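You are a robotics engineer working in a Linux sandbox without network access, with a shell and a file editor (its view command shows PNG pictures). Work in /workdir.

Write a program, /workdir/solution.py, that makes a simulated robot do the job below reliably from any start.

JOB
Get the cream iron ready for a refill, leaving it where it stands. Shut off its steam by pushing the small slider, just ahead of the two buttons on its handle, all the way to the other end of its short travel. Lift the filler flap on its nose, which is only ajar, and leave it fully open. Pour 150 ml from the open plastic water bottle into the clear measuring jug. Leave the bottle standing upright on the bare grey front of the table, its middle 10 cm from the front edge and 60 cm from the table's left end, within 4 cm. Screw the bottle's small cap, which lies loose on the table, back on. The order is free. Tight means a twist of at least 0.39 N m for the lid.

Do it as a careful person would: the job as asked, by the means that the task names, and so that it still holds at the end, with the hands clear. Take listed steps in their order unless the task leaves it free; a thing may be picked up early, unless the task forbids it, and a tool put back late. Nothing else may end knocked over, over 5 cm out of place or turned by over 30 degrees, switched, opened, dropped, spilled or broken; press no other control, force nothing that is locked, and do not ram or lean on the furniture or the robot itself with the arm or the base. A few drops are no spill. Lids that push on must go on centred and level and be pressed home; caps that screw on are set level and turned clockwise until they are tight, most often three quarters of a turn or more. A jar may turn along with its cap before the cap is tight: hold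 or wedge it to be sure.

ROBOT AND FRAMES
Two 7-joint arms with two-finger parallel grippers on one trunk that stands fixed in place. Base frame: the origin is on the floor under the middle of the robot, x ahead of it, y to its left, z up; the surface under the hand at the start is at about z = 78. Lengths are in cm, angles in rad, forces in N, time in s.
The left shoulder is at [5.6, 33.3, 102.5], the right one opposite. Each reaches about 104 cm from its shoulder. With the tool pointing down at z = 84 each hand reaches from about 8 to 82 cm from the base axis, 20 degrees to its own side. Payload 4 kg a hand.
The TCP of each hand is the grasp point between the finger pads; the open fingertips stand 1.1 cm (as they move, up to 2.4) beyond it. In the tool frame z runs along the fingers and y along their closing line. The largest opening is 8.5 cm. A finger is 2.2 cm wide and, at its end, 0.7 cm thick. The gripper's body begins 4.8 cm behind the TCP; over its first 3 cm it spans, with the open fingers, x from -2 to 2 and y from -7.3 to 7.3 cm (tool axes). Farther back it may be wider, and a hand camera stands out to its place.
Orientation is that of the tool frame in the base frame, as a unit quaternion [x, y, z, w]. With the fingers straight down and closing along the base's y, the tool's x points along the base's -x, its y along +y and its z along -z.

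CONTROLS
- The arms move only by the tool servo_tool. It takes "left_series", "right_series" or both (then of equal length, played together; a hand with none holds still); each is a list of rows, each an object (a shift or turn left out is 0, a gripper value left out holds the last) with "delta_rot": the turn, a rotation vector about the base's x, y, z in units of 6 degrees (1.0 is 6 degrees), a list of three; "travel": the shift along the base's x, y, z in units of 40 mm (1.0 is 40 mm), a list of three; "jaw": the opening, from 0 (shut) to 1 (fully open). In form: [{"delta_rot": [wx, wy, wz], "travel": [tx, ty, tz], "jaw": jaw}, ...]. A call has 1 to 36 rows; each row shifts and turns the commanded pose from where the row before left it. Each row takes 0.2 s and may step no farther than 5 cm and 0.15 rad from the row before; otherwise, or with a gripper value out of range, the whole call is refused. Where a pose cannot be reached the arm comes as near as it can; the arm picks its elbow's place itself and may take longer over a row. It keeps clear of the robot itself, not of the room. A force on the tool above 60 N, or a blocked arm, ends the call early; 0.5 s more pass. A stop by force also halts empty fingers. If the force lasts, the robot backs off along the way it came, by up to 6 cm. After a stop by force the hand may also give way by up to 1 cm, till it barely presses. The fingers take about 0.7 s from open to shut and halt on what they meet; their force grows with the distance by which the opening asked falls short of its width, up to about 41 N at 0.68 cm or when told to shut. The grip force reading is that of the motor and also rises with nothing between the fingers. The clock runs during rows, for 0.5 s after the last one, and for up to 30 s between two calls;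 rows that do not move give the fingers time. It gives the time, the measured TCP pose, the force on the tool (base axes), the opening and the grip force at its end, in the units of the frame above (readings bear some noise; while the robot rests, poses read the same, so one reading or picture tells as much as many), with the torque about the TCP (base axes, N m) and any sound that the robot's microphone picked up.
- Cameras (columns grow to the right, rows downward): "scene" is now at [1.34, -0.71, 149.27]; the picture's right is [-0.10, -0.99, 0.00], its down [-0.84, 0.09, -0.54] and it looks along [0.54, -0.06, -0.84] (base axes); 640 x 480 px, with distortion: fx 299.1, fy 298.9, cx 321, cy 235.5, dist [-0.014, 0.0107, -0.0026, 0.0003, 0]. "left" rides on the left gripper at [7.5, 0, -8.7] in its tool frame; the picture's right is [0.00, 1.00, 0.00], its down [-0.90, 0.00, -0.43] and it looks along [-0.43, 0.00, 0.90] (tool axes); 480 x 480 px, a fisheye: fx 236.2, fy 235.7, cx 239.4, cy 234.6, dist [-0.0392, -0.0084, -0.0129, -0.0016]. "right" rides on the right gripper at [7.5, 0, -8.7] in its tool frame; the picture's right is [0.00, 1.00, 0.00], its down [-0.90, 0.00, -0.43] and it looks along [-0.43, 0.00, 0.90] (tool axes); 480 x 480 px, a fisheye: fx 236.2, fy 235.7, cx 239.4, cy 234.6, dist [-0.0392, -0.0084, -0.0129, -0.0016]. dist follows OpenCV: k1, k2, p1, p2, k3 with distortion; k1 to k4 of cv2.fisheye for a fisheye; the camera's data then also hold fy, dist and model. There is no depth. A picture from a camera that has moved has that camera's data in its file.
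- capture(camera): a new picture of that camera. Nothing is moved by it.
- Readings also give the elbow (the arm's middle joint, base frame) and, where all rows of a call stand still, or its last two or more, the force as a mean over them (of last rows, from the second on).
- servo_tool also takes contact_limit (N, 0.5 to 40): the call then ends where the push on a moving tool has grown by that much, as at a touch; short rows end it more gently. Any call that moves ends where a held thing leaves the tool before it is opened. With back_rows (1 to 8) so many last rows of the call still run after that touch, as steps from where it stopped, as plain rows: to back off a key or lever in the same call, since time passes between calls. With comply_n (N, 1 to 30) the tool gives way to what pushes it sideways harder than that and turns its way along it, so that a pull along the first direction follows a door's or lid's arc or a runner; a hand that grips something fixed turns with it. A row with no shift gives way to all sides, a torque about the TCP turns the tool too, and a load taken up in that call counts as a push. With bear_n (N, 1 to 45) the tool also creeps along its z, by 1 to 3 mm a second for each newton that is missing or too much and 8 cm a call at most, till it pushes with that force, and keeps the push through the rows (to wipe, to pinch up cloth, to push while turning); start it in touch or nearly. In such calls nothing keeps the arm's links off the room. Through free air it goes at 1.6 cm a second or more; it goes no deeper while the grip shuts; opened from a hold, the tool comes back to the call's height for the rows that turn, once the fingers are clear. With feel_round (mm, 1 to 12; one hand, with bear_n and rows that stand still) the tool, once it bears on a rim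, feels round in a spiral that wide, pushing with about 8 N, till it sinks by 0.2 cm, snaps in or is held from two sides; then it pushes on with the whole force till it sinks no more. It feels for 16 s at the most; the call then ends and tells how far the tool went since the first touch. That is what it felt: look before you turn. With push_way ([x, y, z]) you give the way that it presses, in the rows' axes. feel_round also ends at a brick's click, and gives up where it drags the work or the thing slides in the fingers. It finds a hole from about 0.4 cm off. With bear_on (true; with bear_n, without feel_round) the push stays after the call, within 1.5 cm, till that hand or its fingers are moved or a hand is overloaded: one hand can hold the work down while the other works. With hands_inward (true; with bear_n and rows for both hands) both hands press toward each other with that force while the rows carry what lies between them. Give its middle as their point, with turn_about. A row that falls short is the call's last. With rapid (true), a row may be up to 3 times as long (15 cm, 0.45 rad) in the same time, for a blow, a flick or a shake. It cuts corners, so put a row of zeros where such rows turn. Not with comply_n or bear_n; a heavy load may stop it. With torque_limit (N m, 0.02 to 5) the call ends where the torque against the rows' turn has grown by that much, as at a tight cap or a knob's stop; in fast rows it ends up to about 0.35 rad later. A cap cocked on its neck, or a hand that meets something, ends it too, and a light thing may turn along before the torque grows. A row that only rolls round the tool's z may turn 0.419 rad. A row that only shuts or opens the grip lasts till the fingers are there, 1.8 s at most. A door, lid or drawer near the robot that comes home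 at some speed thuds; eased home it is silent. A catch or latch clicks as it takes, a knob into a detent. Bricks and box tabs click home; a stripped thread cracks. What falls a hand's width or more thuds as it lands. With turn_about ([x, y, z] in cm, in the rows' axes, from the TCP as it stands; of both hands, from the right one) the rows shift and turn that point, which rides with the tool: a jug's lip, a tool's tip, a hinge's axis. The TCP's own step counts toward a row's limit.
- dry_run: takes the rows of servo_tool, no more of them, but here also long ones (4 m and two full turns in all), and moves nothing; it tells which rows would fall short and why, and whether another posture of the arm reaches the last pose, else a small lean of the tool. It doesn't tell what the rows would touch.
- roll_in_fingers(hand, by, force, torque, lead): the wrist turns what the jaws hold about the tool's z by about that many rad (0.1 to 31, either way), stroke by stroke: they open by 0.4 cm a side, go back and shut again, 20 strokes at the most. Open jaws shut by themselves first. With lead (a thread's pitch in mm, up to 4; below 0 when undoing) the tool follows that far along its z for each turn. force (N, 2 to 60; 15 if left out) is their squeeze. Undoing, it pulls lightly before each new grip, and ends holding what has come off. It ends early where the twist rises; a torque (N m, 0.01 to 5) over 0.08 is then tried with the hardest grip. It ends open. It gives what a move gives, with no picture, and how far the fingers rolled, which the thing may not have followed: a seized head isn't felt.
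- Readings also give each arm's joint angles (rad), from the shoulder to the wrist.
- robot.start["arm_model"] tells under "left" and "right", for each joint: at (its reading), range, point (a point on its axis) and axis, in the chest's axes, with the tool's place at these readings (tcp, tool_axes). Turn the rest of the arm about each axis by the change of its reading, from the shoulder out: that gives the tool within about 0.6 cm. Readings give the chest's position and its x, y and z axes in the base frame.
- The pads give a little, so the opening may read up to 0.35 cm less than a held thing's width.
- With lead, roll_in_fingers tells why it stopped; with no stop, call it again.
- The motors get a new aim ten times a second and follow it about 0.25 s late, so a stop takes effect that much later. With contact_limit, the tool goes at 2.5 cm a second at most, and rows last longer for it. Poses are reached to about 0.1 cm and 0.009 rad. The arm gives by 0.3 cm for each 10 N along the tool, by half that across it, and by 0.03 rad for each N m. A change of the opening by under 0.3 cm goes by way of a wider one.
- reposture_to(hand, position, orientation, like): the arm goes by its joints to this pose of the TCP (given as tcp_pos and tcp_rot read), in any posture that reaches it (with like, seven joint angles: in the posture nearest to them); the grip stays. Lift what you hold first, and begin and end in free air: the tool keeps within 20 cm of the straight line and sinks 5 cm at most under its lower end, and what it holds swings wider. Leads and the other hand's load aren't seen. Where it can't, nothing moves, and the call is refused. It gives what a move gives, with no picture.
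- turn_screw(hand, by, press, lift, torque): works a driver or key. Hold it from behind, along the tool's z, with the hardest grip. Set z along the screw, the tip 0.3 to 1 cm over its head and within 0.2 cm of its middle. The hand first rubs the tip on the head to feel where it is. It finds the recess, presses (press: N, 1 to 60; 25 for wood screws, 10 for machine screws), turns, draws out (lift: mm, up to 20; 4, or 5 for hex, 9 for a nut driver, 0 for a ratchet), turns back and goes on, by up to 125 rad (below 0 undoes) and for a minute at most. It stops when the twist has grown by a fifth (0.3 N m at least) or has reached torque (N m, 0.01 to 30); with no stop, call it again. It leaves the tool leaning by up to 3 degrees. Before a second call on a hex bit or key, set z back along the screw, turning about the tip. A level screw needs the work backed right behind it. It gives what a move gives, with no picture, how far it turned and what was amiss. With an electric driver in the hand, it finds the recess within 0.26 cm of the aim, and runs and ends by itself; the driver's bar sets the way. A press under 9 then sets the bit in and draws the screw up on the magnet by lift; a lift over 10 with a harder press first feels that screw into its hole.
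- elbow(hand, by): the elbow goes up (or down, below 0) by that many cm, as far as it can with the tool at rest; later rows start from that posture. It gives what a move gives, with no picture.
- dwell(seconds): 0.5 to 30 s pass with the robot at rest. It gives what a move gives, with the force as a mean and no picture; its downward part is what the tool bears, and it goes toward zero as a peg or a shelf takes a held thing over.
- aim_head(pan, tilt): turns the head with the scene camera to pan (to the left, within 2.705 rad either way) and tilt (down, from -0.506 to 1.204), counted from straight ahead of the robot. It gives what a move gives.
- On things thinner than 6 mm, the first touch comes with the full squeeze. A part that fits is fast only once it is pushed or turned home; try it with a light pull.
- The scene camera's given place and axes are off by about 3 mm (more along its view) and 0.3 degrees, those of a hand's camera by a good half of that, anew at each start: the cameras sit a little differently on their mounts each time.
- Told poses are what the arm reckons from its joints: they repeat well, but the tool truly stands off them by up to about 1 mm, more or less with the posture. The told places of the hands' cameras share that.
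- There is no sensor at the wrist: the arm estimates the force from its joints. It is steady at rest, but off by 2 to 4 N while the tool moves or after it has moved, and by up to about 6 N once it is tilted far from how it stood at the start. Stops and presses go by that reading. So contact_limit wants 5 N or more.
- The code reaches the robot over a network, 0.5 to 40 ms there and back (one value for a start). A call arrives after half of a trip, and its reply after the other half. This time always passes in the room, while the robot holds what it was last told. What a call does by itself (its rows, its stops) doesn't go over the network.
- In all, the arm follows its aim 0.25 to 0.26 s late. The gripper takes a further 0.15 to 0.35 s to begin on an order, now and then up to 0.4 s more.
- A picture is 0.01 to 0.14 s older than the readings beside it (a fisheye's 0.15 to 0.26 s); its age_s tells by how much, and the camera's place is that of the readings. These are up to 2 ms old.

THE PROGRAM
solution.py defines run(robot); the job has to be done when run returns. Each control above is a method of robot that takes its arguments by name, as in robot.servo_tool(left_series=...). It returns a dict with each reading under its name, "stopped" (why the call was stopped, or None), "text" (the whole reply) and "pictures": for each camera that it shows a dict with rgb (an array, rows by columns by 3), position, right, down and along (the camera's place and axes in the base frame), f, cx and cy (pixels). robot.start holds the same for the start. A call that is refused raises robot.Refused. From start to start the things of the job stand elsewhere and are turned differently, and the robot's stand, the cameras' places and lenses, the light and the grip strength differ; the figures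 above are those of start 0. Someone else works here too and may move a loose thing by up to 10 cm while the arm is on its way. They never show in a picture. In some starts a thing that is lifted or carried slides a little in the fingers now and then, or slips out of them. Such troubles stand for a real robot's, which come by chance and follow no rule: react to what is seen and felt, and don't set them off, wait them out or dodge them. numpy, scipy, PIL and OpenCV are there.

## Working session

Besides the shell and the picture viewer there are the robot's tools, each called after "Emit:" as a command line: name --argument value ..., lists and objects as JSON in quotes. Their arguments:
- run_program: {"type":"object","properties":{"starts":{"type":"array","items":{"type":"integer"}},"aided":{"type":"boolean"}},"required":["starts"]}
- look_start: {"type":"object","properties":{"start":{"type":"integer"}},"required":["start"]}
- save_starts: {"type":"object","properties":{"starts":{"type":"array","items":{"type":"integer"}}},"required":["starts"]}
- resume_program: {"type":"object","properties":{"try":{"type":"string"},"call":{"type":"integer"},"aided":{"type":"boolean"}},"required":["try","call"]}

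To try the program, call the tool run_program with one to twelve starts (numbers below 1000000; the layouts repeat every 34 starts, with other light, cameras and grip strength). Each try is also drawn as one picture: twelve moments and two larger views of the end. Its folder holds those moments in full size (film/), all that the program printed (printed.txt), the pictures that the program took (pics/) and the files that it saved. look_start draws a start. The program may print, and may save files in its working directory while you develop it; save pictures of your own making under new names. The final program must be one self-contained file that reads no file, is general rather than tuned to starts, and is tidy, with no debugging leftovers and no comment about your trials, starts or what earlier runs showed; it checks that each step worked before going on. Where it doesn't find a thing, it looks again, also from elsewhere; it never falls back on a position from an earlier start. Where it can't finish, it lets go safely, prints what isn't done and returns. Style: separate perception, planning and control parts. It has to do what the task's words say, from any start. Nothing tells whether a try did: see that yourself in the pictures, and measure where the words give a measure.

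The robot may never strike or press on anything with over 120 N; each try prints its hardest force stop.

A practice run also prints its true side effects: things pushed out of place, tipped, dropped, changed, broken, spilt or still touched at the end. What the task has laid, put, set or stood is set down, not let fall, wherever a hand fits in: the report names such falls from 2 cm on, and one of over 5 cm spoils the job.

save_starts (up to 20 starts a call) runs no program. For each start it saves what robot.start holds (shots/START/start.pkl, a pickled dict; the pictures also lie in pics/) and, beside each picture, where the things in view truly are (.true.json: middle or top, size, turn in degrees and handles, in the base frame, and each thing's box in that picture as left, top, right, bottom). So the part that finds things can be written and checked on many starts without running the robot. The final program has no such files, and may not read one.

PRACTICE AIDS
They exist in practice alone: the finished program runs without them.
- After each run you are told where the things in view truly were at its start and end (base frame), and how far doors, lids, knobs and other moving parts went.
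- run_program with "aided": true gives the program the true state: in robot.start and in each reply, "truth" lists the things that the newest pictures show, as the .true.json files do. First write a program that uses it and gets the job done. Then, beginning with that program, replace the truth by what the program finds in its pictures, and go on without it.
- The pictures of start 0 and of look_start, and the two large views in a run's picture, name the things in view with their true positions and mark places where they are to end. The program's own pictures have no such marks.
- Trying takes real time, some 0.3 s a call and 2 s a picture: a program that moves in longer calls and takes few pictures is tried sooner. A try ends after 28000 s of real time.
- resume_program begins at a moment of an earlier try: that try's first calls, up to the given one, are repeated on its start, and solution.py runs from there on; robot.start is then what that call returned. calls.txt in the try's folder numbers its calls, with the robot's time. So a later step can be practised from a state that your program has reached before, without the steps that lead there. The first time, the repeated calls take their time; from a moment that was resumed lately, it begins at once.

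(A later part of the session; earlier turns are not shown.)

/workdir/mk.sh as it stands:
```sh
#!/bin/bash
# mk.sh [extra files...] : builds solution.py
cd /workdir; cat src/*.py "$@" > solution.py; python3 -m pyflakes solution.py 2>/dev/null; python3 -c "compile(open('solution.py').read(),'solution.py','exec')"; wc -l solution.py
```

```bash
cd /workdir; cat src/e_control.py src/d_routes.py; cat exp/dev.py
```

```text
# ======================================================================================
# Control: moves, grips and pictures
# ======================================================================================

class Controller:
    """The robot's calls, with its newest readings."""

    ROW_TIME, MOST_ROWS = 0.2, 36

    def __init__(self, robot):
        self.robot = robot
        self.readings = dict(robot.start)
        self.settled = True
        chest = np.array(self.readings["chest position"]), np.array(self.readings["chest axes"])
        self.arms = {hand: ArmModel(hand, robot.start["arm_model"][hand], *chest) for hand in HANDS}

    def call(self, name, **arguments):
        reply = getattr(self.robot, name)(**arguments)
        self.readings.update(reply)
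        self.settled = name in ("dwell", "capture")
        return reply

    def pose(self, hand):
        return (np.array(self.readings[hand + "_tcp_pos"]),
                Rotation.from_quat(self.readings[hand + "_tcp_rot"]).as_matrix())

    def posture(self, hand):
        return np.array(self.readings[hand + "_joint angles"])

    def opening(self, hand):
        return self.readings[hand + "_grip_width"]

    def force(self, hand):
        return np.array(self.readings[hand + "_ft_force"])

    def play(self, hand, poses, **options):
        """Steps through the poses, from the first one; tells why it was stopped, if it was."""
        rows = [{"travel": ((pos - last_pos) / 4).tolist(), "delta_rot": (turn_between(last_rot, rot) / deg(6)).tolist()}
                for (last_pos, last_rot), (pos, rot) in zip(poses, poses[1:])]
        for first in range(0, len(rows), self.MOST_ROWS):
            stopped = self.call("servo_tool", **{hand + "_series": rows[first:first + self.MOST_ROWS]}, **options)["stopped"]
            if stopped:
                return stopped
        return None

    def glide(self, hand, pos, rot=None, speed=15.0, turn_speed=0.5, **options):
        """A straight move that starts and ends gently; tells why it was stopped, if it was."""
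        start_pos, start_rot = self.pose(hand)
        shift = pos - start_pos
        turn = np.zeros(3) if rot is None else turn_between(start_rot, rot)
        rows = int(max(norm(shift) / speed, norm(turn) / turn_speed) * np.pi / 2 / self.ROW_TIME) + 2
        shares = 0.5 - 0.5 * np.cos(np.linspace(0, np.pi, rows + 1))
        return self.play(hand, [(start_pos + s * shift, rotation(s * turn) @ start_rot) for s in shares], **options)

    def move(self, hand, pos, rot=None, **options):
        """A glide that has to arrive."""
        stopped = self.glide(hand, pos, rot, **options)
        now_pos, now_rot = self.pose(hand)
        if stopped or norm(now_pos - pos) > 1.0 or (rot is not None and norm(turn_between(now_rot, rot)) > 0.06):
            raise StepFailed(f"the {hand} hand did not arrive ({stopped or 'out of reach'})")

    def creep(self, hand, shift, limit, speed=1.0):
        """Goes slowly until the hand meets something; tells whether it did."""
        pos, rot = self.pose(hand)
        rows = int(norm(shift) / speed / self.ROW_TIME) + 1
        return self.play(hand, [(pos + s * shift, rot) for s in np.linspace(0, 1, rows + 1)], contact_limit=limit) is not None

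    def press(self, hand, force, turn=0.0, **options):
        """Bears down along the fingers for two seconds, while the hand turns about the upright."""
        rows = [{"delta_rot": [0.0, 0.0, turn / deg(6) / 10]}] * 10
        self.call("servo_tool", **{hand + "_series": rows}, bear_n=force, **options)

    def swing(self, hand, postures):
        """Goes by the joints through the postures, in pieces short enough to stay on that way; tells whether the arm could."""
        for goal in postures:
            start = self.posture(hand)
            pieces = int(np.abs((goal - start) * [1, 1, 1, 1, 0.6, 0.6, 0.3]).max() / 0.8) + 1
            for share in np.arange(1, pieces + 1) / pieces:
                posture = start + share * (goal - start)
                pos, rot = self.arms[hand].forward(posture[None])[:2]
                try:
                    stopped = self.call("reposture_to", hand=hand, position=pos[0].tolist(), like=posture.tolist(),
                                        orientation=Rotation.from_matrix(rot[0]).as_quat().tolist())["stopped"]
                except self.robot.Refused:
                    return False
                if stopped:
                    raise StepFailed(f"the {hand} arm was stopped ({stopped})")
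        return True

    def set_jaw(self, hand, opening):
        self.call("servo_tool", **{hand + "_series": [{"jaw": float(np.clip(opening / 8.5, 0, 1))}]})
        return self.opening(hand)

    def wait(self, seconds):
        self.call("dwell", seconds=seconds)

    def picture(self, camera):
        if not self.settled:
            self.wait(0.5)
        return self.call("capture", camera=camera)["pictures"][camera]

# ======================================================================================
# Planning: the scene, the water, and the routes of the job
# ======================================================================================

HOVER = TABLE_TOP + 32.0     # level tools begin and end their routes at this height
PARK = {"left": vec(38, 42, 122), "right": vec(38, -42, 122)}
CARRY = 2.5                  # the open bottle travels this far above the table
GRIP_PITCH = deg(8)
READY_TILT, FULL_TILT = deg(68), deg(93)
POUR_TIME, POUR_SLACK = 4.0, 6.0    # s at the full tilt of each go, and ml that may be missing
POUR_LAG = 15.0              # ml that stay in the bottle, at the least, beyond what its tilt would keep
POUR_RERUN = 11.0            # ml that run in a second go at the same tilt
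POUR_DOUBT = 40.0            # ml by which a first go may err, if the bottle can turn in the fingers as it tilts
CAP_DROP = 2.45              # from the TCP down to the held cap's lower edge
CAP_TURN = 2.1               # the first turn of the cap, made by the wrist
CAP_PRESS = 8.0              # N with which the cap is set on


@dataclass
class Scene:
    """What is known of the table and the things on it; a thing's place is its foot."""
    table: Table = None
    bottle: np.ndarray = None
    jug: np.ndarray = None
    handle: float = None
    cap: np.ndarray = None
    iron: Iron = None

    def goal(self):
        return self.table.spot(GOAL_FROM_FRONT, GOAL_FROM_LEFT)

    def frame(self):
        return self.table or Table(vec(18, 56, TABLE_TOP), 0.0)

    def clutter(self):
        return box(self.frame().corner, self.frame().heading, (0, -300, -100), (300, 300, BOTTLE_HEIGHT + 0.5))

    def obstacles(self):
        """The table, its things, and the room beyond its back and its ends, which is taken to be walled."""
        def block(low, high):
            return box(self.frame().corner, self.frame().heading, low, high)
        found = [("table", block((0, -300, -100), (300, 300, 0))),
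                 ("cloth", block((32, -300, -100), (300, 300, 1))),
                 ("room", block((TABLE_DEPTH - 14, -300, -100), (300, 300, 10))),
                 ("room", block((TABLE_DEPTH - 1, -300, -100), (300, 300, 300))),
                 ("room", block((-300, 16, -100), (300, 300, 300))),
                 ("room", block((-300, -300, -100), (300, -TABLE_LENGTH - 16, 300))),
                 ("robot", cylinder(vec(-5, 0, 0), 6, 170)), ("robot", balls(vec(-2, 0, 150)[None], 12)),
                 ("robot", box(np.zeros(3), 0, (-30, -100, 0), (30, 100, 75)))]
        if self.bottle is not None:
            found += [("bottle", cylinder(self.bottle, BOTTLE_RADIUS, TABLE_TOP + 15)),
                      ("bottle", cylinder(self.bottle, 2.2, TABLE_TOP + BOTTLE_HEIGHT + 0.4))]
        if self.jug is not None:
            top = TABLE_TOP + JUG_RIM[1]
            if self.handle is None:
                found += [("jug", cylinder(self.jug, 7.2, top)), ("jug", cylinder(self.jug, 10.1, top - 0.7))]
            else:
                found += [("jug", cylinder(self.jug + out * bearing(self.handle), radius, top - low))
                          for out, radius, low in ((0, JUG_RIM[0], 0), (-5.2, 2.0, 0), (8.0, 2.3, 0.7))]
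        if self.cap is not None:
            found += [("cap", cylinder(self.cap, CAP_RADIUS, TABLE_TOP + CAP_HEIGHT - 0.5))]
        if self.iron is not None:
            found += [("iron", box(self.iron.origin, self.iron.heading, (-20.5, -6.4, -20), (9, 6.4, 1))),
                      ("iron", box(self.iron.origin, self.iron.heading, (2, -2, -20), (6, 2, 3.5))),
                      ("cord", cylinder(self.iron.spot(vec(-16, -3, 0)), 6, self.iron.origin[2] + 4.5))]
        return found


@dataclass
class Grip:
    """How the bottle sits in a hand."""
    foot: np.ndarray     # in the tool frame
    frame: np.ndarray    # the tool's frame when the bottle is upright and the fingers point along x

    @staticmethod
    def nominal(height=GRIP_HEIGHT):
        frame = tool_frame(0.0, GRIP_PITCH)
        return Grip(-height * UP @ frame, frame)

    def axis(self):
        return UP @ self.frame

    def has_slid(self):
        nominal = Grip.nominal()
        return abs(self.foot @ self.axis() + GRIP_HEIGHT) > MOST_SLIDE or norm(self.axis() - nominal.axis()) > deg(8)

    def stand(self, pos, rot):
        """The foot and the heading of the bottle at a pose of the tool."""
        return pos + apply(rot, self.foot), heading_of(apply(rot, self.frame[0]))

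    def leg(self, foot, heading, lean=np.eye(3)):
        rot = lean @ rotation(scaled(heading, UP)) @ self.frame
        load = np.array([(*(self.foot + height * self.axis()), radius) for height, radius in
                         ((2.6, 3.0), (6.5, 3.3), (10, 3.3), (13, 3.2), (16, 2.3), (19.5, 1.7))])
        return Leg(foot - apply(rot, self.foot), rot, ("table", "cloth"), 6.4, load, ("bottle",))


def volume_below(level):
    heights = np.arange(BOTTLE_INSIDE[0, 0], BOTTLE_HEIGHT, 0.01)
    return np.pi * (inner_radius(heights[heights < level]) ** 2).sum() * 0.01


def volume_kept(tilts):
    """What the bottle holds when it is tilted so far."""
    heights = np.arange(BOTTLE_INSIDE[0, 0], BOTTLE_HEIGHT, 0.05)
    radii = inner_radius(heights)
    surface = radii[-1] - (BOTTLE_HEIGHT - heights) / np.tan(np.asarray(tilts)[..., None])
    angles = np.arccos(np.clip(surface / radii, -1, 1))
    return (radii ** 2 * (angles - np.sin(angles) * np.cos(angles))).sum(axis=-1) * 0.05


def tilt_keeping(volume):
    tilts = np.linspace(FULL_TILT, READY_TILT, 200)
    return float(np.interp(volume, volume_kept(tilts), tilts))


def hovering(pos, height=HOVER):
    return flat(pos) + height * UP


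def camera_on(target, rot, distance):
    """Where the TCP stands when the hand's camera looks at the target from that distance."""
    return target - apply(rot, vec(7.5, 0, -8.7) + scaled(distance, unit(vec(-0.43, 0, 0.9))))


def park_stage(hand):
    def build(_, heading):
        return [Leg(PARK[hand], tool_frame(heading, deg(70)))], 0
    return {"heading": (-0.1, 0.1)}, build


def look_stage(target, heading):
    def build(_, aside, pitch, distance):
        rot = tool_frame(heading + aside, pitch)
        return [Leg(camera_on(target, rot, distance), rot)], 5 * aside ** 2
    return {"aside": (-0.8, 0.8), "pitch": (0.3, 1.2), "distance": (40, 55)}, build


def withdraw_stage(opening):
    """Back along the fingers, then up and out of the clutter."""
    def build(last, back, x, y, height):
        behind = last.pos - scaled(back, last.rot[..., 2])
        clear = vec(behind[:, 0] + x, behind[:, 1] + y, np.maximum(behind[:, 2], height))
        legs = [Leg(behind, last.rot, ("bottle", "cap", "table", "cloth", "iron"), opening), Leg(clear, last.rot, (), opening)]
        return legs, 0.3 * np.abs(back - 10) + 0.2 * np.hypot(x, y) + (HOVER - height)
    return {"back": (2, 14), "x": (-12, 12), "y": (-12, 12), "height": (HOVER - 6, HOVER)}, build


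# ----------------------------------------------------------------------------------- bottle

def fetch_legs(foot, heading, height=GRIP_HEIGHT):
    """From above and behind, to just short of the standing bottle, to the grip."""
    rot = tool_frame(heading, GRIP_PITCH)
    grip = foot + height * UP
    short = grip - 11 * rot[..., 2]
    return [Leg(hovering(short - 2 * bearing(heading)), rot), Leg(short, rot), Leg(grip, rot, ("bottle",))]


def fetch_stage(foot, height=GRIP_HEIGHT):
    return {"heading": (-np.pi, np.pi)}, lambda _, heading: (fetch_legs(foot, heading, height), 0)


def carry_legs(scene, grip, last, end, turn, bend):
    """By a bent way, low over the table, while the hand turns; with a cost for nearing the table's edge."""
    start, heading = grip.stand(last.pos, last.rot)
    via = (start + end) / 2 + scaled(bend, unit(np.cross(UP, end - start)))
    legs = [grip.leg(hovering(foot, TABLE_TOP + CARRY), heading + share * turn) for foot, share in ((start, 0), (via, 0.5), (end, 1))]
    inward = ((foot - scene.table.corner) @ bearing(scene.table.heading) for foot in (via, end))
    return legs, np.abs(turn) + 0.1 * np.abs(bend) + sum(4 * np.maximum(0, 5 - depth) for depth in inward)


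def tilted_leg(grip, jug, heading, way, tilt):
    """The bottle tilted toward `way`, its lip a little short of the jug's middle and above its rim."""
    lean = rotation(scaled(tilt, np.cross(UP, bearing(way))))
    above = np.interp(tilt, [READY_TILT, FULL_TILT], [6.0, 3.0])
    lip = jug + (JUG_RIM[1] + above) * UP - 1.3 * bearing(way)
    return grip.leg(lip - apply(lean, BOTTLE_HEIGHT * UP + 1.2 * bearing(way)), heading, lean)


def pour_stage(scene, grip):
    """To the jug's side, over it and back. A tilt about the fingers' length is best, as it cannot turn the bottle in them."""
    def build(last, turn, bend, way, apart):
        heading = grip.stand(last.pos, last.rot)[1] + turn
        legs, cost = carry_legs(scene, grip, last, scene.jug - scaled(apart, bearing(heading + way)), turn, bend)
        tilted = [tilted_leg(grip, scene.jug, heading, heading + way, tilt) for tilt in (READY_TILT, FULL_TILT, READY_TILT)]
        return legs + tilted + legs[-1:], cost + 600 * np.cos(way) ** 2
    return {"turn": (-2.8, 2.8), "bend": (-25, 25), "way": (-1.9, 1.9), "apart": (12.5, 17)}, build


def stand_stage(scene, grip):
    """To the goal, down, and away with the open hand."""
    def build(last, goal_turn, goal_bend, goal_x, goal_y):
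        heading, goal = grip.stand(last.pos, last.rot)[1] + goal_turn, scene.goal() + vec(goal_x, goal_y, 0)
        legs, cost = carry_legs(scene, grip, last, goal, goal_turn, goal_bend)
        leave = [replace(leg, gone=("bottle",)) for leg in fetch_legs(goal, heading)[1::-1]]
        return legs + [grip.leg(goal, heading)] + leave, cost + 3 * (goal_x ** 2 + goal_y ** 2)
    return {"goal_turn": (-2.8, 2.8), "goal_bend": (-25, 25), "goal_x": (-1.7, 1.7), "goal_y": (-1.7, 1.7)}, build


# -------------------------------------------------------------------------------------- cap

def downward(heading):
    return tool_frame(heading, np.pi / 2)


def cap_leg(pos, heading, *near):
    return Leg(pos, downward(heading), near, 3.2, np.array([(0, 0, 1.6, 1.6)]), ("cap", "holder"))


def pick_stage(cap, shoulder):
    """From above, down to the cap, and up with it."""
    def build(_, heading, inward):
        rot = downward(heading)
        hover = hovering(cap + scaled(inward, unit(flat(shoulder - cap))), HOVER - 4)
        legs = [Leg(hover, rot), Leg(cap + 9 * UP, rot, ("cap",)), Leg(cap + CAP_DROP * UP, rot, ("cap", "table", "cloth"), 5.0)]
        return [replace(leg, gone=("holder",)) for leg in legs] + [cap_leg(cap + 9 * UP, heading, "table", "cloth")], 0.2 * inward
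    return {"heading": (-np.pi, np.pi), "inward": (0, 20)}, build


def hover_stage(bottle):
    """To above a cap that already sits on the neck."""
    return {"heading": (-np.pi, np.pi)}, lambda _, heading: ([Leg(bottle + (BOTTLE_HEIGHT + 9) * UP, downward(heading))], 0)


def screw_stage(bottle):
    """With the cap to over the bottle's neck, down onto it, and round by the cap's first turn."""
    def build(last, turn):
        heading = heading_of(last.rot[..., 0]) + turn
        neck = bottle + (BOTTLE_HEIGHT + CAP_DROP - 0.6) * UP
        aside = flat(last.pos - bottle)
        legs = [cap_leg(neck + 6 * UP + scaled(np.minimum(10.0, norm(aside)), unit(aside)), heading, "bottle"),
                cap_leg(neck + 6 * UP, heading, "bottle")]
        legs += [Leg(neck, downward(heading - share * CAP_TURN), ("bottle", "holder"), 4.5, gone=("cap",)) for share in (0, 0.5, 1)]
        return legs, np.abs(turn)
    return {"turn": (-1.5, 1.5)}, build


# ------------------------------------------------------------------------------------- iron

def slider_legs(iron, pitch, push):
    """Two places to look from, then the shut fingertips' lower edge over, behind and against the slider."""
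    rot = tool_frame(iron.heading, pitch)
    way = iron.way(SLIDER_WAY)
    behind = iron.origin + 0.3 * np.cross(way, iron.way(vec(0, 1, 0))) - 1.0 * way - apply(rot, vec(-1.1, 0, 2.4))
    middle = iron.spot(vec(1.5, 0, 0))
    return ([Leg(camera_on(middle, rot, 28), rot), Leg(camera_on(middle, rot, 20), rot, ("iron",))]
            + [Leg(pos, rot, ("iron",), 0.0) for pos in (behind + 2 * UP, behind, behind + (1.0 + push) * way)])


def slider_stage(iron):
    return {"pitch": (deg(42), deg(58))}, lambda _, pitch: (slider_legs(iron, pitch, 1.0), 200 * (pitch - deg(50)) ** 2)


# The way of the finger's upper edge under the flap, as distance and slope from the hinge.
FLAP_STROKE = ((8.4, -44), (6.16, -42), (5.2, -28), (4.6, -10), (4.5, 10), (4.5, 30), (4.5, 44))


def flap_legs(iron, side, pitch, aside, last):
    """From the iron's left (side 1) or right, the shut fingers go in ahead of the nose and lift the flap."""
    rot = tool_frame(iron.heading - side * np.pi / 2 + aside, pitch, side * deg(25))
    edge = apply(rot, vec(1.1, 0.7 * side, 1.4))
    stroke = [iron.spot(HINGE + reach * vec(np.cos(deg(slope)), 0, np.sin(deg(slope)))) - edge
              for reach, slope in FLAP_STROKE + ((4.5, last),)]
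    wait = stroke[0] + iron.way(vec(0, 11 * side, 2))
    away = stroke[-1] + iron.way(vec(1.5, 0, -1.5))
    return ([Leg(hovering(wait + iron.way(vec(0, 4 * side, 0))), rot), Leg(wait, rot)]
            + [Leg(pos, rot, ("iron",), 0.0) for pos in stroke + [away, wait]])


def flap_stage(iron, side):
    def build(_, pitch, aside):
        return flap_legs(iron, side, pitch, aside, 52), 300 * (pitch - deg(10)) ** 2 + 300 * aside ** 2
    return {"pitch": (deg(5), deg(18)), "aside": (-0.2, 0.2)}, build


# ---- dev only
import pickle as _pk, sys as _sys, time as _tm
np.set_printoptions(precision=2, suppress=True, linewidth=200)
_D = {"n": 0, "job": None, "t0": _tm.time(), "f": None, "truth": {}}
def _log(*a):
    c = _D["job"].control if _D["job"] else None
    with open("log.txt", "a") as f:
        print(f"[{c.readings['clock'] if c else 0:6.1f} {_tm.time() - _D['t0']:5.0f}]", *a, file=f)
def _fmt(v):
    if isinstance(v, (float, np.floating)): return f"{v:.3f}"
    if isinstance(v, Iron): return f"Iron({v.origin},{np.degrees(v.heading):.1f})"
    return str(v)
_accepted = accepted
def accepted(found, score, least):
    f = _sys._getframe(1); name = f.f_code.co_name
    if name == "search_table": name = f.f_back.f_code.co_name
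    _log("  ", name, _fmt(found), f"score {score:.2f}/{least}", "" if score >= least else "REJECTED")
    return _accepted(found, score, least)
_look = Eyes.look
def _look2(self, camera):
    view = _look(self, camera); r = self.control.readings
    f = _sys._getframe(1); chain = []
    while f and len(chain) < 4: chain.append(f.f_code.co_name); f = f.f_back
    name = f"p{_D['n']:03d}_{camera}"; _D["n"] += 1
    _pk.dump({"pic": r["pictures"][camera], "st": {k: v for k, v in r.items() if k not in ("pictures", "arm_model")}, "mount": dict(self.mounts), "chain": chain}, open(name + ".pkl", "wb"))
    T = {t["name"]: t for t in r.get("truth") or []}; out = []
    for k, short in (("water bottle", "B"), ("measuring jug", "J"), ("lid", "C")):
        if k in T:
            v = (T[k]["centre"], T[k]["tilt"], T[k]["yaw"] if short == "J" else "")
            if _D["truth"].get(k) != v: out.append(f"{short}{v}")
            _D["truth"][k] = v
    for k in ("iron's steam slider", "iron's filler flap"):
        if k in T and _D["truth"].get(k) != T[k].get("now"): out.append(f"{k[7:]}={T[k].get('now')}"); _D["truth"][k] = T[k].get("now")
    _log(name, "<".join(c for c in chain if c not in ("<listcomp>", "look_all", "attempt", "run")), *out)
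    return view
Eyes.look = _look2
_held = Eyes.held_bottle
def _held2(self, hand, last):
    g, v = _held(self, hand, last); n = Grip.nominal()
    _log("   grip foot", n.frame @ g.foot, "lean", np.degrees(turn_between(g.frame, n.frame)[1]).round(2))
    return g, v
Eyes.held_bottle = _held2
_call = Controller.call
def _call2(self, name, **kw):
    r = _call(self, name, **kw)
    if name not in ("capture", "dwell", "aim_head"):
        h = kw.get("hand") or ("left" if "left_series" in kw else "right"); R = self.readings
        extra = [l for l in r["text"].split("\n") if not l.startswith(("left", "right", "chest", "head", "clock", "stopped", "truth"))]
        _log(name[:6], h[0], len(kw.get(h + "_series", [])), np.array(R[h + "_tcp_pos"]), "w", R[h + "_grip_width"], "F", np.array(R[h + "_ft_force"]), "q", np.array(R[h + "_joint angles"]).round(1), r["stopped"] or "", *[e[:150] for e in extra if e])
    return r
Controller.call = _call2
_search = Planner.search
def _search2(self, route, pose=None, hint=None, count=500):
    t = _tm.process_time(); p = _search(self, route, pose, hint, count)
    _log("PLAN", self.arm.hand, [b.__qualname__.split(".")[0] for _, b in route], count, f"{_tm.process_time() - t:.1f}s", p and (round(p.cost), {k: round(float(v), 2) for k, v in p.choice.items()}))
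    if p and len(p.postures) > 1:
        for q, l in zip(p.postures, sum(p.parts, [])): _log("       leg", l.pos.round(1), q.round(1))
    return p
Planner.search = _search2
_tip = Job.tip_bottle
def _tip2(self, way, tilt, *a):
    _log("TIP", np.degrees(tilt).round(2), "keeps", volume_kept(tilt).round(1), "way", round(way, 2), *a); return _tip(self, way, tilt, *a)
Job.tip_bottle = _tip2
_mw = Job.measure_water
def _mw2(self, *a):
    v = _mw(self, *a); _log("VOLUME", round(v, 1)); return v
Job.measure_water = _mw2
_print = print
def print(*a, **k):
    if "file" not in k: _log("PRINT", *a)
    _print(*a, **k)
def run(robot):
    job = _D["job"] = Job(robot)
    job.run()
    _log("END")
    if robot.start.get("truth"):
        try: _peek_jug(job)
        except StepFailed as e: _log("peek failed", e)
def _peek_jug(job):
    jug = job.scene.jug
    def build(_, heading, roll, far):
        rot = tool_frame(heading, deg(12), np.sign(roll) * deg(113))
        low = jug + 6.3 * UP - scaled(far, bearing(heading)) - 4.0 * flat(rot[..., 0])
        off = np.abs(np.cos(heading - (job.scene.handle or 0)))
        return [Leg(hovering(low), rot, (), 0.0), Leg(low, rot, ("table", "cloth"), 0.0)], 10 * off
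    plan = job.mover.begin(job.mover.best([(h, [({"heading": (-np.pi, np.pi), "roll": (-1, 1), "far": (9, 14)}, build)]) for h in HANDS]))
    job.control.set_jaw(plan.hand, 0)
    job.mover.follow(plan.hand, plan.parts[0][1:])
    job.eyes.look(plan.hand)
    job.mover.follow(plan.hand, plan.parts[0][:1])
```

```bash
cd /workdir; cat src/c_plan.py; cat tmp/ed.py; wc -c src/b_perception.py
```

```text
# ======================================================================================
# Planning: arm model, obstacles, and a search over families of routes
# ======================================================================================

class ArmModel:
    """Kinematics of one arm, for many postures at once."""

    TURN_WEIGHT = 30.0

    def __init__(self, hand, model, chest_pos, chest_axes):
        self.hand = hand
        self.zero = np.array(model["at"])
        self.low, self.high = np.array(model["range"]).T
        self.points = np.array(model["point"]) @ chest_axes + chest_pos
        self.axes = unit(np.array(model["axis"]) @ chest_axes)
        self.tcp = np.array(model["tcp"]) @ chest_axes + chest_pos
        self.tool = Rotation.from_matrix((np.array(model["tool_axes"]) @ chest_axes).T).as_matrix()
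        self.skew = np.cross(np.eye(3), self.axes[:, None, :])
        self.shoulder = self.points[1]

    def forward(self, postures):
        """TCP place, tool frame, and each joint's place and axis."""
        angle = (postures - self.zero)[..., None, None]
        turns = np.eye(3) + np.sin(angle) * self.skew + (1 - np.cos(angle)) * (self.skew @ self.skew)
        rot, place = turns[:, 0], np.tile(self.points[0], (len(postures), 1))
        places, axes = [place], [rot @ self.axes[0]]
        for i in range(1, 7):
            place = place + rot @ (self.points[i] - self.points[i - 1])
            places.append(place)
            axes.append(rot @ self.axes[i])
            rot = rot @ turns[:, i]
        tcp = place + rot @ (self.tcp - self.points[6])
        return tcp, rot @ self.tool, np.stack(places, axis=1), np.stack(axes, axis=1)

    def solve(self, pos, rot, postures, rounds):
        """Least joint motion toward the poses, as the servo does it; tells which got there."""
        for _ in range(rounds):
            tcp, tool, places, axes = self.forward(postures)
            error = np.hstack([pos - tcp, self.TURN_WEIGHT * turn_between(tool, rot)])
            rates = np.concatenate([np.cross(axes, tcp[:, None] - places), self.TURN_WEIGHT * axes], axis=2)
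            gram = np.swapaxes(rates, 1, 2) @ rates + np.eye(6)
            step = (rates @ np.linalg.solve(gram, error[..., None]))[..., 0]
            step *= np.minimum(1.0, 0.5 / (np.abs(step).max(axis=1) + 1e-9))[:, None]
            postures = np.clip(postures + step, self.low, self.high)
        return postures, norm(error) < 0.5

    def strain(self, postures):
        """Cost of being near a joint's end or near full stretch."""
        margin = np.minimum(postures - self.low, self.high - postures)
        margin[:, 3] = np.minimum(margin[:, 3] + 0.1, postures[:, 3] - 0.15)
        cost = (np.maximum(0.0, 0.35 - margin) ** 2).sum(axis=1) * 100
        return np.where(margin.min(axis=1) < 0.06, np.inf, cost)

    def spheres(self, postures, opening=8.5, load=None):
        """Centres and radii of spheres that cover the arm, then the hand, then its load."""
        tcp, tool, places, _ = self.forward(postures)
        links = np.einsum("sj,njk->nsk", LINK_SPHERES[:, :3], places[:, [1, 3, 5]])
        side = opening / 2
        fingers = [(0, s * y, z, r) for s in (-1, 1) for y, z, r in
                   ((side + 0.3, 0.6, 1.3), (side + 1.0, -2.0, 1.7), (3.0 + side / 2, -5.5, 2.3))]
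        carried = np.vstack([WRIST_SPHERES, fingers] + ([] if load is None else [load]))
        centres = tcp[:, None] + carried[:, :3] @ np.swapaxes(tool, 1, 2)
        return np.concatenate([links, centres], axis=1), np.r_[LINK_SPHERES[:, 3], carried[:, 3]]


# Weights of shoulder, elbow and wrist, and a radius.
LINK_SPHERES = np.array([(1 - t, t, 0, 5.5) for t in (0.35, 0.55, 0.75)] + [(0, 1, 0, 7.5)]
                        + [(0, 1 - t, t, 5.0) for t in (0.25, 0.5, 0.75)] + [(0, 0, 1, 6.8)])
# Tool frame: x, y, z and a radius. The last two are the palm and the hand camera.
WRIST_SPHERES = np.array([(0, 0, -24, 4.6), (0, 0, -18, 4.6), (5.5, -2.5, -16, 3.0), (5.5, 2.5, -16, 3.0),
                          (0, 0, -13, 4.2), (0, 0, -8.5, 3.8), (8.2, 0, -10.2, 2.8)])
FIRST_HAND_SPHERE = len(LINK_SPHERES) + len(WRIST_SPHERES) - 2


def cylinder(centre, radius, top):
    def distance(points):
        out = norm(points[..., :2] - centre[:2]) - radius
        above = points[..., 2] - top
        return np.hypot(np.maximum(out, 0), np.maximum(above, 0)) + np.minimum(np.maximum(out, above), 0)
    return distance


def box(origin, heading, low, high):
    frame = rotation(heading * UP)

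    def distance(points):
        local = (points - origin) @ frame
        out = np.maximum(np.array(low) - local, local - np.array(high))
        return norm(np.maximum(out, 0)) + np.minimum(out.max(axis=-1), 0)
    return distance


def balls(centres, radii):
    def distance(points):
        squared = (points ** 2).sum(-1)[..., None] - 2 * points @ centres.T + (centres ** 2).sum(-1)
        return (np.sqrt(np.maximum(squared, 0)) - radii).min(axis=-1)
    return distance


@dataclass
class Leg:
    """One straight piece of a route, given by the pose at its end."""
    pos: np.ndarray
    rot: np.ndarray
    near: tuple = ()          # things that the hand and its load are meant to come close to
    opening: float = 8.5
    load: np.ndarray = None   # spheres in the tool frame
    gone: tuple = ()          # things that have left their place by then


@dataclass
class Plan:
    hand: str
    choice: dict
    parts: list       # the legs of each stage
    postures: list    # at the end of each leg
    cost: float


@dataclass
class Trials:
    """Many plans for the first stages of a route."""
    cost: np.ndarray
    choices: np.ndarray
    postures: np.ndarray
    parent: np.ndarray    # which plan for one stage less each continues

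    def __getitem__(self, rows):
        return Trials(*(field[rows] for field in vars(self).values()))

    def __add__(self, other):
        return Trials(*map(np.concatenate, zip(vars(self).values(), vars(other).values())))


class Planner:
    """Finds, for one arm among named obstacles, routes and ways between postures.

    A route is a list of stages. A stage is the ranges of its choices, and a function that turns the
    leg before it and columns of choices into legs and a cost of its own.
    Routes begin at the present pose or above `clutter`, which covers all that may stand on the table;
    ways keep above it.
    """

    LEAST_GAP, GOOD_GAP = 0.8, 5.0
    FAILED = 1e4

    def __init__(self, arm, obstacles, clutter, posture, rng):
        self.arm, self.obstacles, self.clutter, self.posture, self.rng = arm, obstacles, clutter, posture, rng

    def gaps(self, postures, leg=Leg(None, None)):
        centres, radii = self.arm.spheres(postures, leg.opening, leg.load)
        gaps = np.full(centres.shape[:2], np.inf)
        for name, distance in self.obstacles:
            if name not in leg.gone:
                end = FIRST_HAND_SPHERE if name in leg.near else None
                gaps[:, :end] = np.minimum(gaps[:, :end], distance(centres[:, :end]) - radii[:end])
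        return gaps

    def headroom(self, postures):
        centres, radii = self.arm.spheres(postures)
        return (self.clutter(centres) - radii).min(axis=1)

    def cost(self, postures, leg, least):
        gaps = self.gaps(postures, leg)
        cost = (np.maximum(0.0, self.GOOD_GAP - gaps) ** 2).sum(axis=1) * 0.3 + self.arm.strain(postures)
        return np.where((gaps < least).any(axis=1), np.inf, cost)

    def trace(self, postures, legs, cost, tight):
        """The cost of following the legs from these postures, and the postures after each but the first.

        A failure costs more the sooner it comes. From a `tight` place, the first leg only must not get nearer to anything.
        """
        passed_by = np.empty((len(cost), 0, 7))
        live = np.flatnonzero(np.isfinite(cost))
        for index, (start, leg) in enumerate(zip(legs, legs[1:])):
            least = np.minimum(self.gaps(postures[:1], leg) - 0.3, self.LEAST_GAP) if tight and not index else self.LEAST_GAP
            postures = postures.copy()
            shift, turn = leg.pos - start.pos, turn_between(start.rot, leg.rot)
            steps = int(max(norm(shift[live]).max(initial=0) / 3, norm(turn[live]).max(initial=0) / 0.2)) + 1
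            worst = np.zeros(len(cost))
            for share in np.arange(1, steps + 1) / steps:
                if not len(live):
                    break
                moved, reached = self.arm.solve(start.pos[live] + share * shift[live],
                                                rotation(share * turn[live]) @ start.rot[live], postures[live], 3)
                here = np.where(reached, self.cost(moved, leg, least), np.inf)
                passed = np.isfinite(here)
                cost[live] += np.where(passed, 0.5 * norm(moved - postures[live]), self.FAILED * (1 + len(legs) - index - share))
                postures[live] = moved
                live = live[passed]
                worst[live] = np.maximum(worst[live], here[passed])
            cost += worst
            passed_by = np.concatenate([passed_by, postures[:, None]], axis=1)
        return cost, passed_by

    @staticmethod
    def lay_out(route, pose, choices):
        """The legs of each stage for rows of choices, led by the present pose; and the last stage's own cost."""
        def spread(leg):
            return replace(leg, pos=np.broadcast_to(leg.pos, (len(choices), 3)), rot=np.broadcast_to(leg.rot, (len(choices), 3, 3)))
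        parts, columns = [[pose and spread(Leg(*pose))]], iter(choices.T)
        for ranges, build in route:
            legs, cost = build(parts[-1][-1], **dict(zip(ranges, columns)))
            parts.append([spread(leg) for leg in legs])
        return parts, cost

    def extend(self, before, route, pose, hint, count):
        """Clear plans for the route, best first, from those for all but its last stage.

        Each round tries new choices, and varies the best ones so far.
        """
        ranges = route[-1][0]
        low, high = np.array(list(ranges.values()), float).T
        found, good_rounds, half = None, 0, count // 2
        for _ in range(8):
            parents = (len(before.cost) * self.rng.random(count) ** 2).astype(int)
            new = self.rng.uniform(low, high, (count, len(low)))
            seeds = self.rng.uniform([-2, -0.5, -2, 0.6, -3, -2, -3], [2, 1.6, 2, 2.4, 3, 2, 3], (count, 7))
            noise = self.rng.choice([0.015, 0.06], (half, 1)) * self.rng.normal(size=(half, len(low))) * (high - low)
            if found is not None and len(found.cost):
                varied = found[(min(len(found.cost), 150) * self.rng.random(half) ** 2).astype(int)]
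                parents[:half], new[:half] = varied.parent, varied.choices[:, -len(low):] + noise
                seeds[:half] = varied.postures[:, 1] + 0.25 * self.rng.normal(size=(half, 7))
            elif hint and all(name in hint for name in ranges):
                new[:half] = np.array([hint[name] for name in ranges]) + noise
            so_far = before[parents]
            choices = np.hstack([so_far.choices, np.clip(new, low, high)])
            parts, cost = self.lay_out(route, pose, choices)
            legs, cost, postures = parts[-2][-1:] + parts[-1], cost + so_far.cost, so_far.postures
            if legs[0] is None:
                legs = legs[1:]
                seeds, reached = self.arm.solve(legs[0].pos, legs[0].rot, seeds, 20)
                reached &= self.headroom(seeds) > 0
                cost += np.where(reached, self.cost(seeds, legs[0], self.LEAST_GAP), np.inf) + 0.5 * norm(seeds - self.posture)
                postures = np.concatenate([postures, seeds[:, None]], axis=1)
            cost, passed_by = self.trace(postures[:, -1], legs, cost, pose is not None and len(route) == 1)
            trials = Trials(cost, choices, np.concatenate([postures, passed_by], axis=1), parents)
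            found = trials if found is None else found + trials
            found = found[np.argsort(found.cost)[:np.isfinite(found.cost).sum()]]
            good_rounds += bool((found.cost < self.FAILED).any())
            if good_rounds == 3:
                break
        return found[found.cost < self.FAILED]

    def search(self, route, pose=None, hint=None, count=500):
        """The best plan for a route, from the present pose if that is given, or None."""
        trials = Trials(np.zeros(1), np.empty((1, 0)), self.posture[None, None], np.zeros(1, int))
        for depth in range(len(route)):
            trials = self.extend(trials, route[:depth + 1], pose, hint, count)
            if not len(trials.cost):
                return None
        parts = [[replace(leg, pos=leg.pos[0], rot=leg.rot[0]) for leg in legs]
                 for legs in self.lay_out(route, pose, trials.choices[:1])[0][1:]]
        names = [name for ranges, _ in route for name in ranges]
        return Plan(self.arm.hand, dict(zip(names, trials.choices[0])), parts, list(trials.postures[0, 1:]), trials.cost[0])

    def way_to(self, goal, detour=0.0):
        """Postures to pass on a clear way to `goal` by the joints, strewn by at least `detour` about the direct one; or None."""
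        def room(postures):
            return np.stack([self.gaps(postures).min(axis=1), self.headroom(postures) + 2.0], axis=1)

        start, count = self.posture, 200
        start_room, goal_room = room(np.array([start, goal])) - 0.3
        shares = np.linspace(0, 1, 15)[:, None]
        for spread in np.maximum([0.0, 0.3, 0.3, 0.6, 0.6, 1.0, 1.0, 1.4], detour):
            tries = count if spread else 1
            vias = start + (self.rng.uniform(0, 0.5, (tries, 1, 1)) + np.array([[0], [0.5]])) * (goal - start)
            vias += spread * (self.rng.normal(size=(tries, 1, 7)) * 0.7 + self.rng.normal(size=(tries, 2, 7)) * 0.4)
            vias = np.clip(vias, self.arm.low + 0.1, self.arm.high - 0.1)
            stops = np.concatenate([np.tile(start, (tries, 1, 1)), vias, np.tile(goal, (tries, 1, 1))], axis=1)
            passed = (stops[:, :-1, None] + shares * np.diff(stops, axis=1)[:, :, None]).reshape(-1, 7)
            wanted = np.minimum(start_room + 6 * norm(passed - start)[:, None], goal_room + 6 * norm(passed - goal)[:, None])
            clear = (room(passed) >= np.minimum(wanted, self.GOOD_GAP)).reshape(tries, -1).all(axis=1)
            if clear.any():
                lengths = np.where(clear, norm(np.diff(stops, axis=1)).sum(axis=1), np.inf)
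                return list(stops[np.argmin(lengths), 1:]) if spread else [goal]
        return None
def sub(f,a,b,n=1):
    s=open(f).read(); assert s.count(a)>=1,(f,a); assert n!=1 or s.count(a)==1,(f,a,s.count(a)); open(f,'w').write(s.replace(a,b))
def between(f,a,b,new):
    s=open(f).read(); i=s.index(a); j=s.index(b,i) if b else len(s); open(f,'w').write(s[:i]+new+s[j:])
A,B,C,D,E_,F=('/workdir/src/'+n for n in ('a_head.py','b_perception.py','c_plan.py','d_routes.py','e_control.py','f_job.py'))
24724 src/b_perception.py
```

```bash
cd /workdir; ./mk.sh; tail -5 solution.py
```

```text
1890 solution.py
        self.mover.park(hand)


def run(robot):
    Job(robot).run()
```

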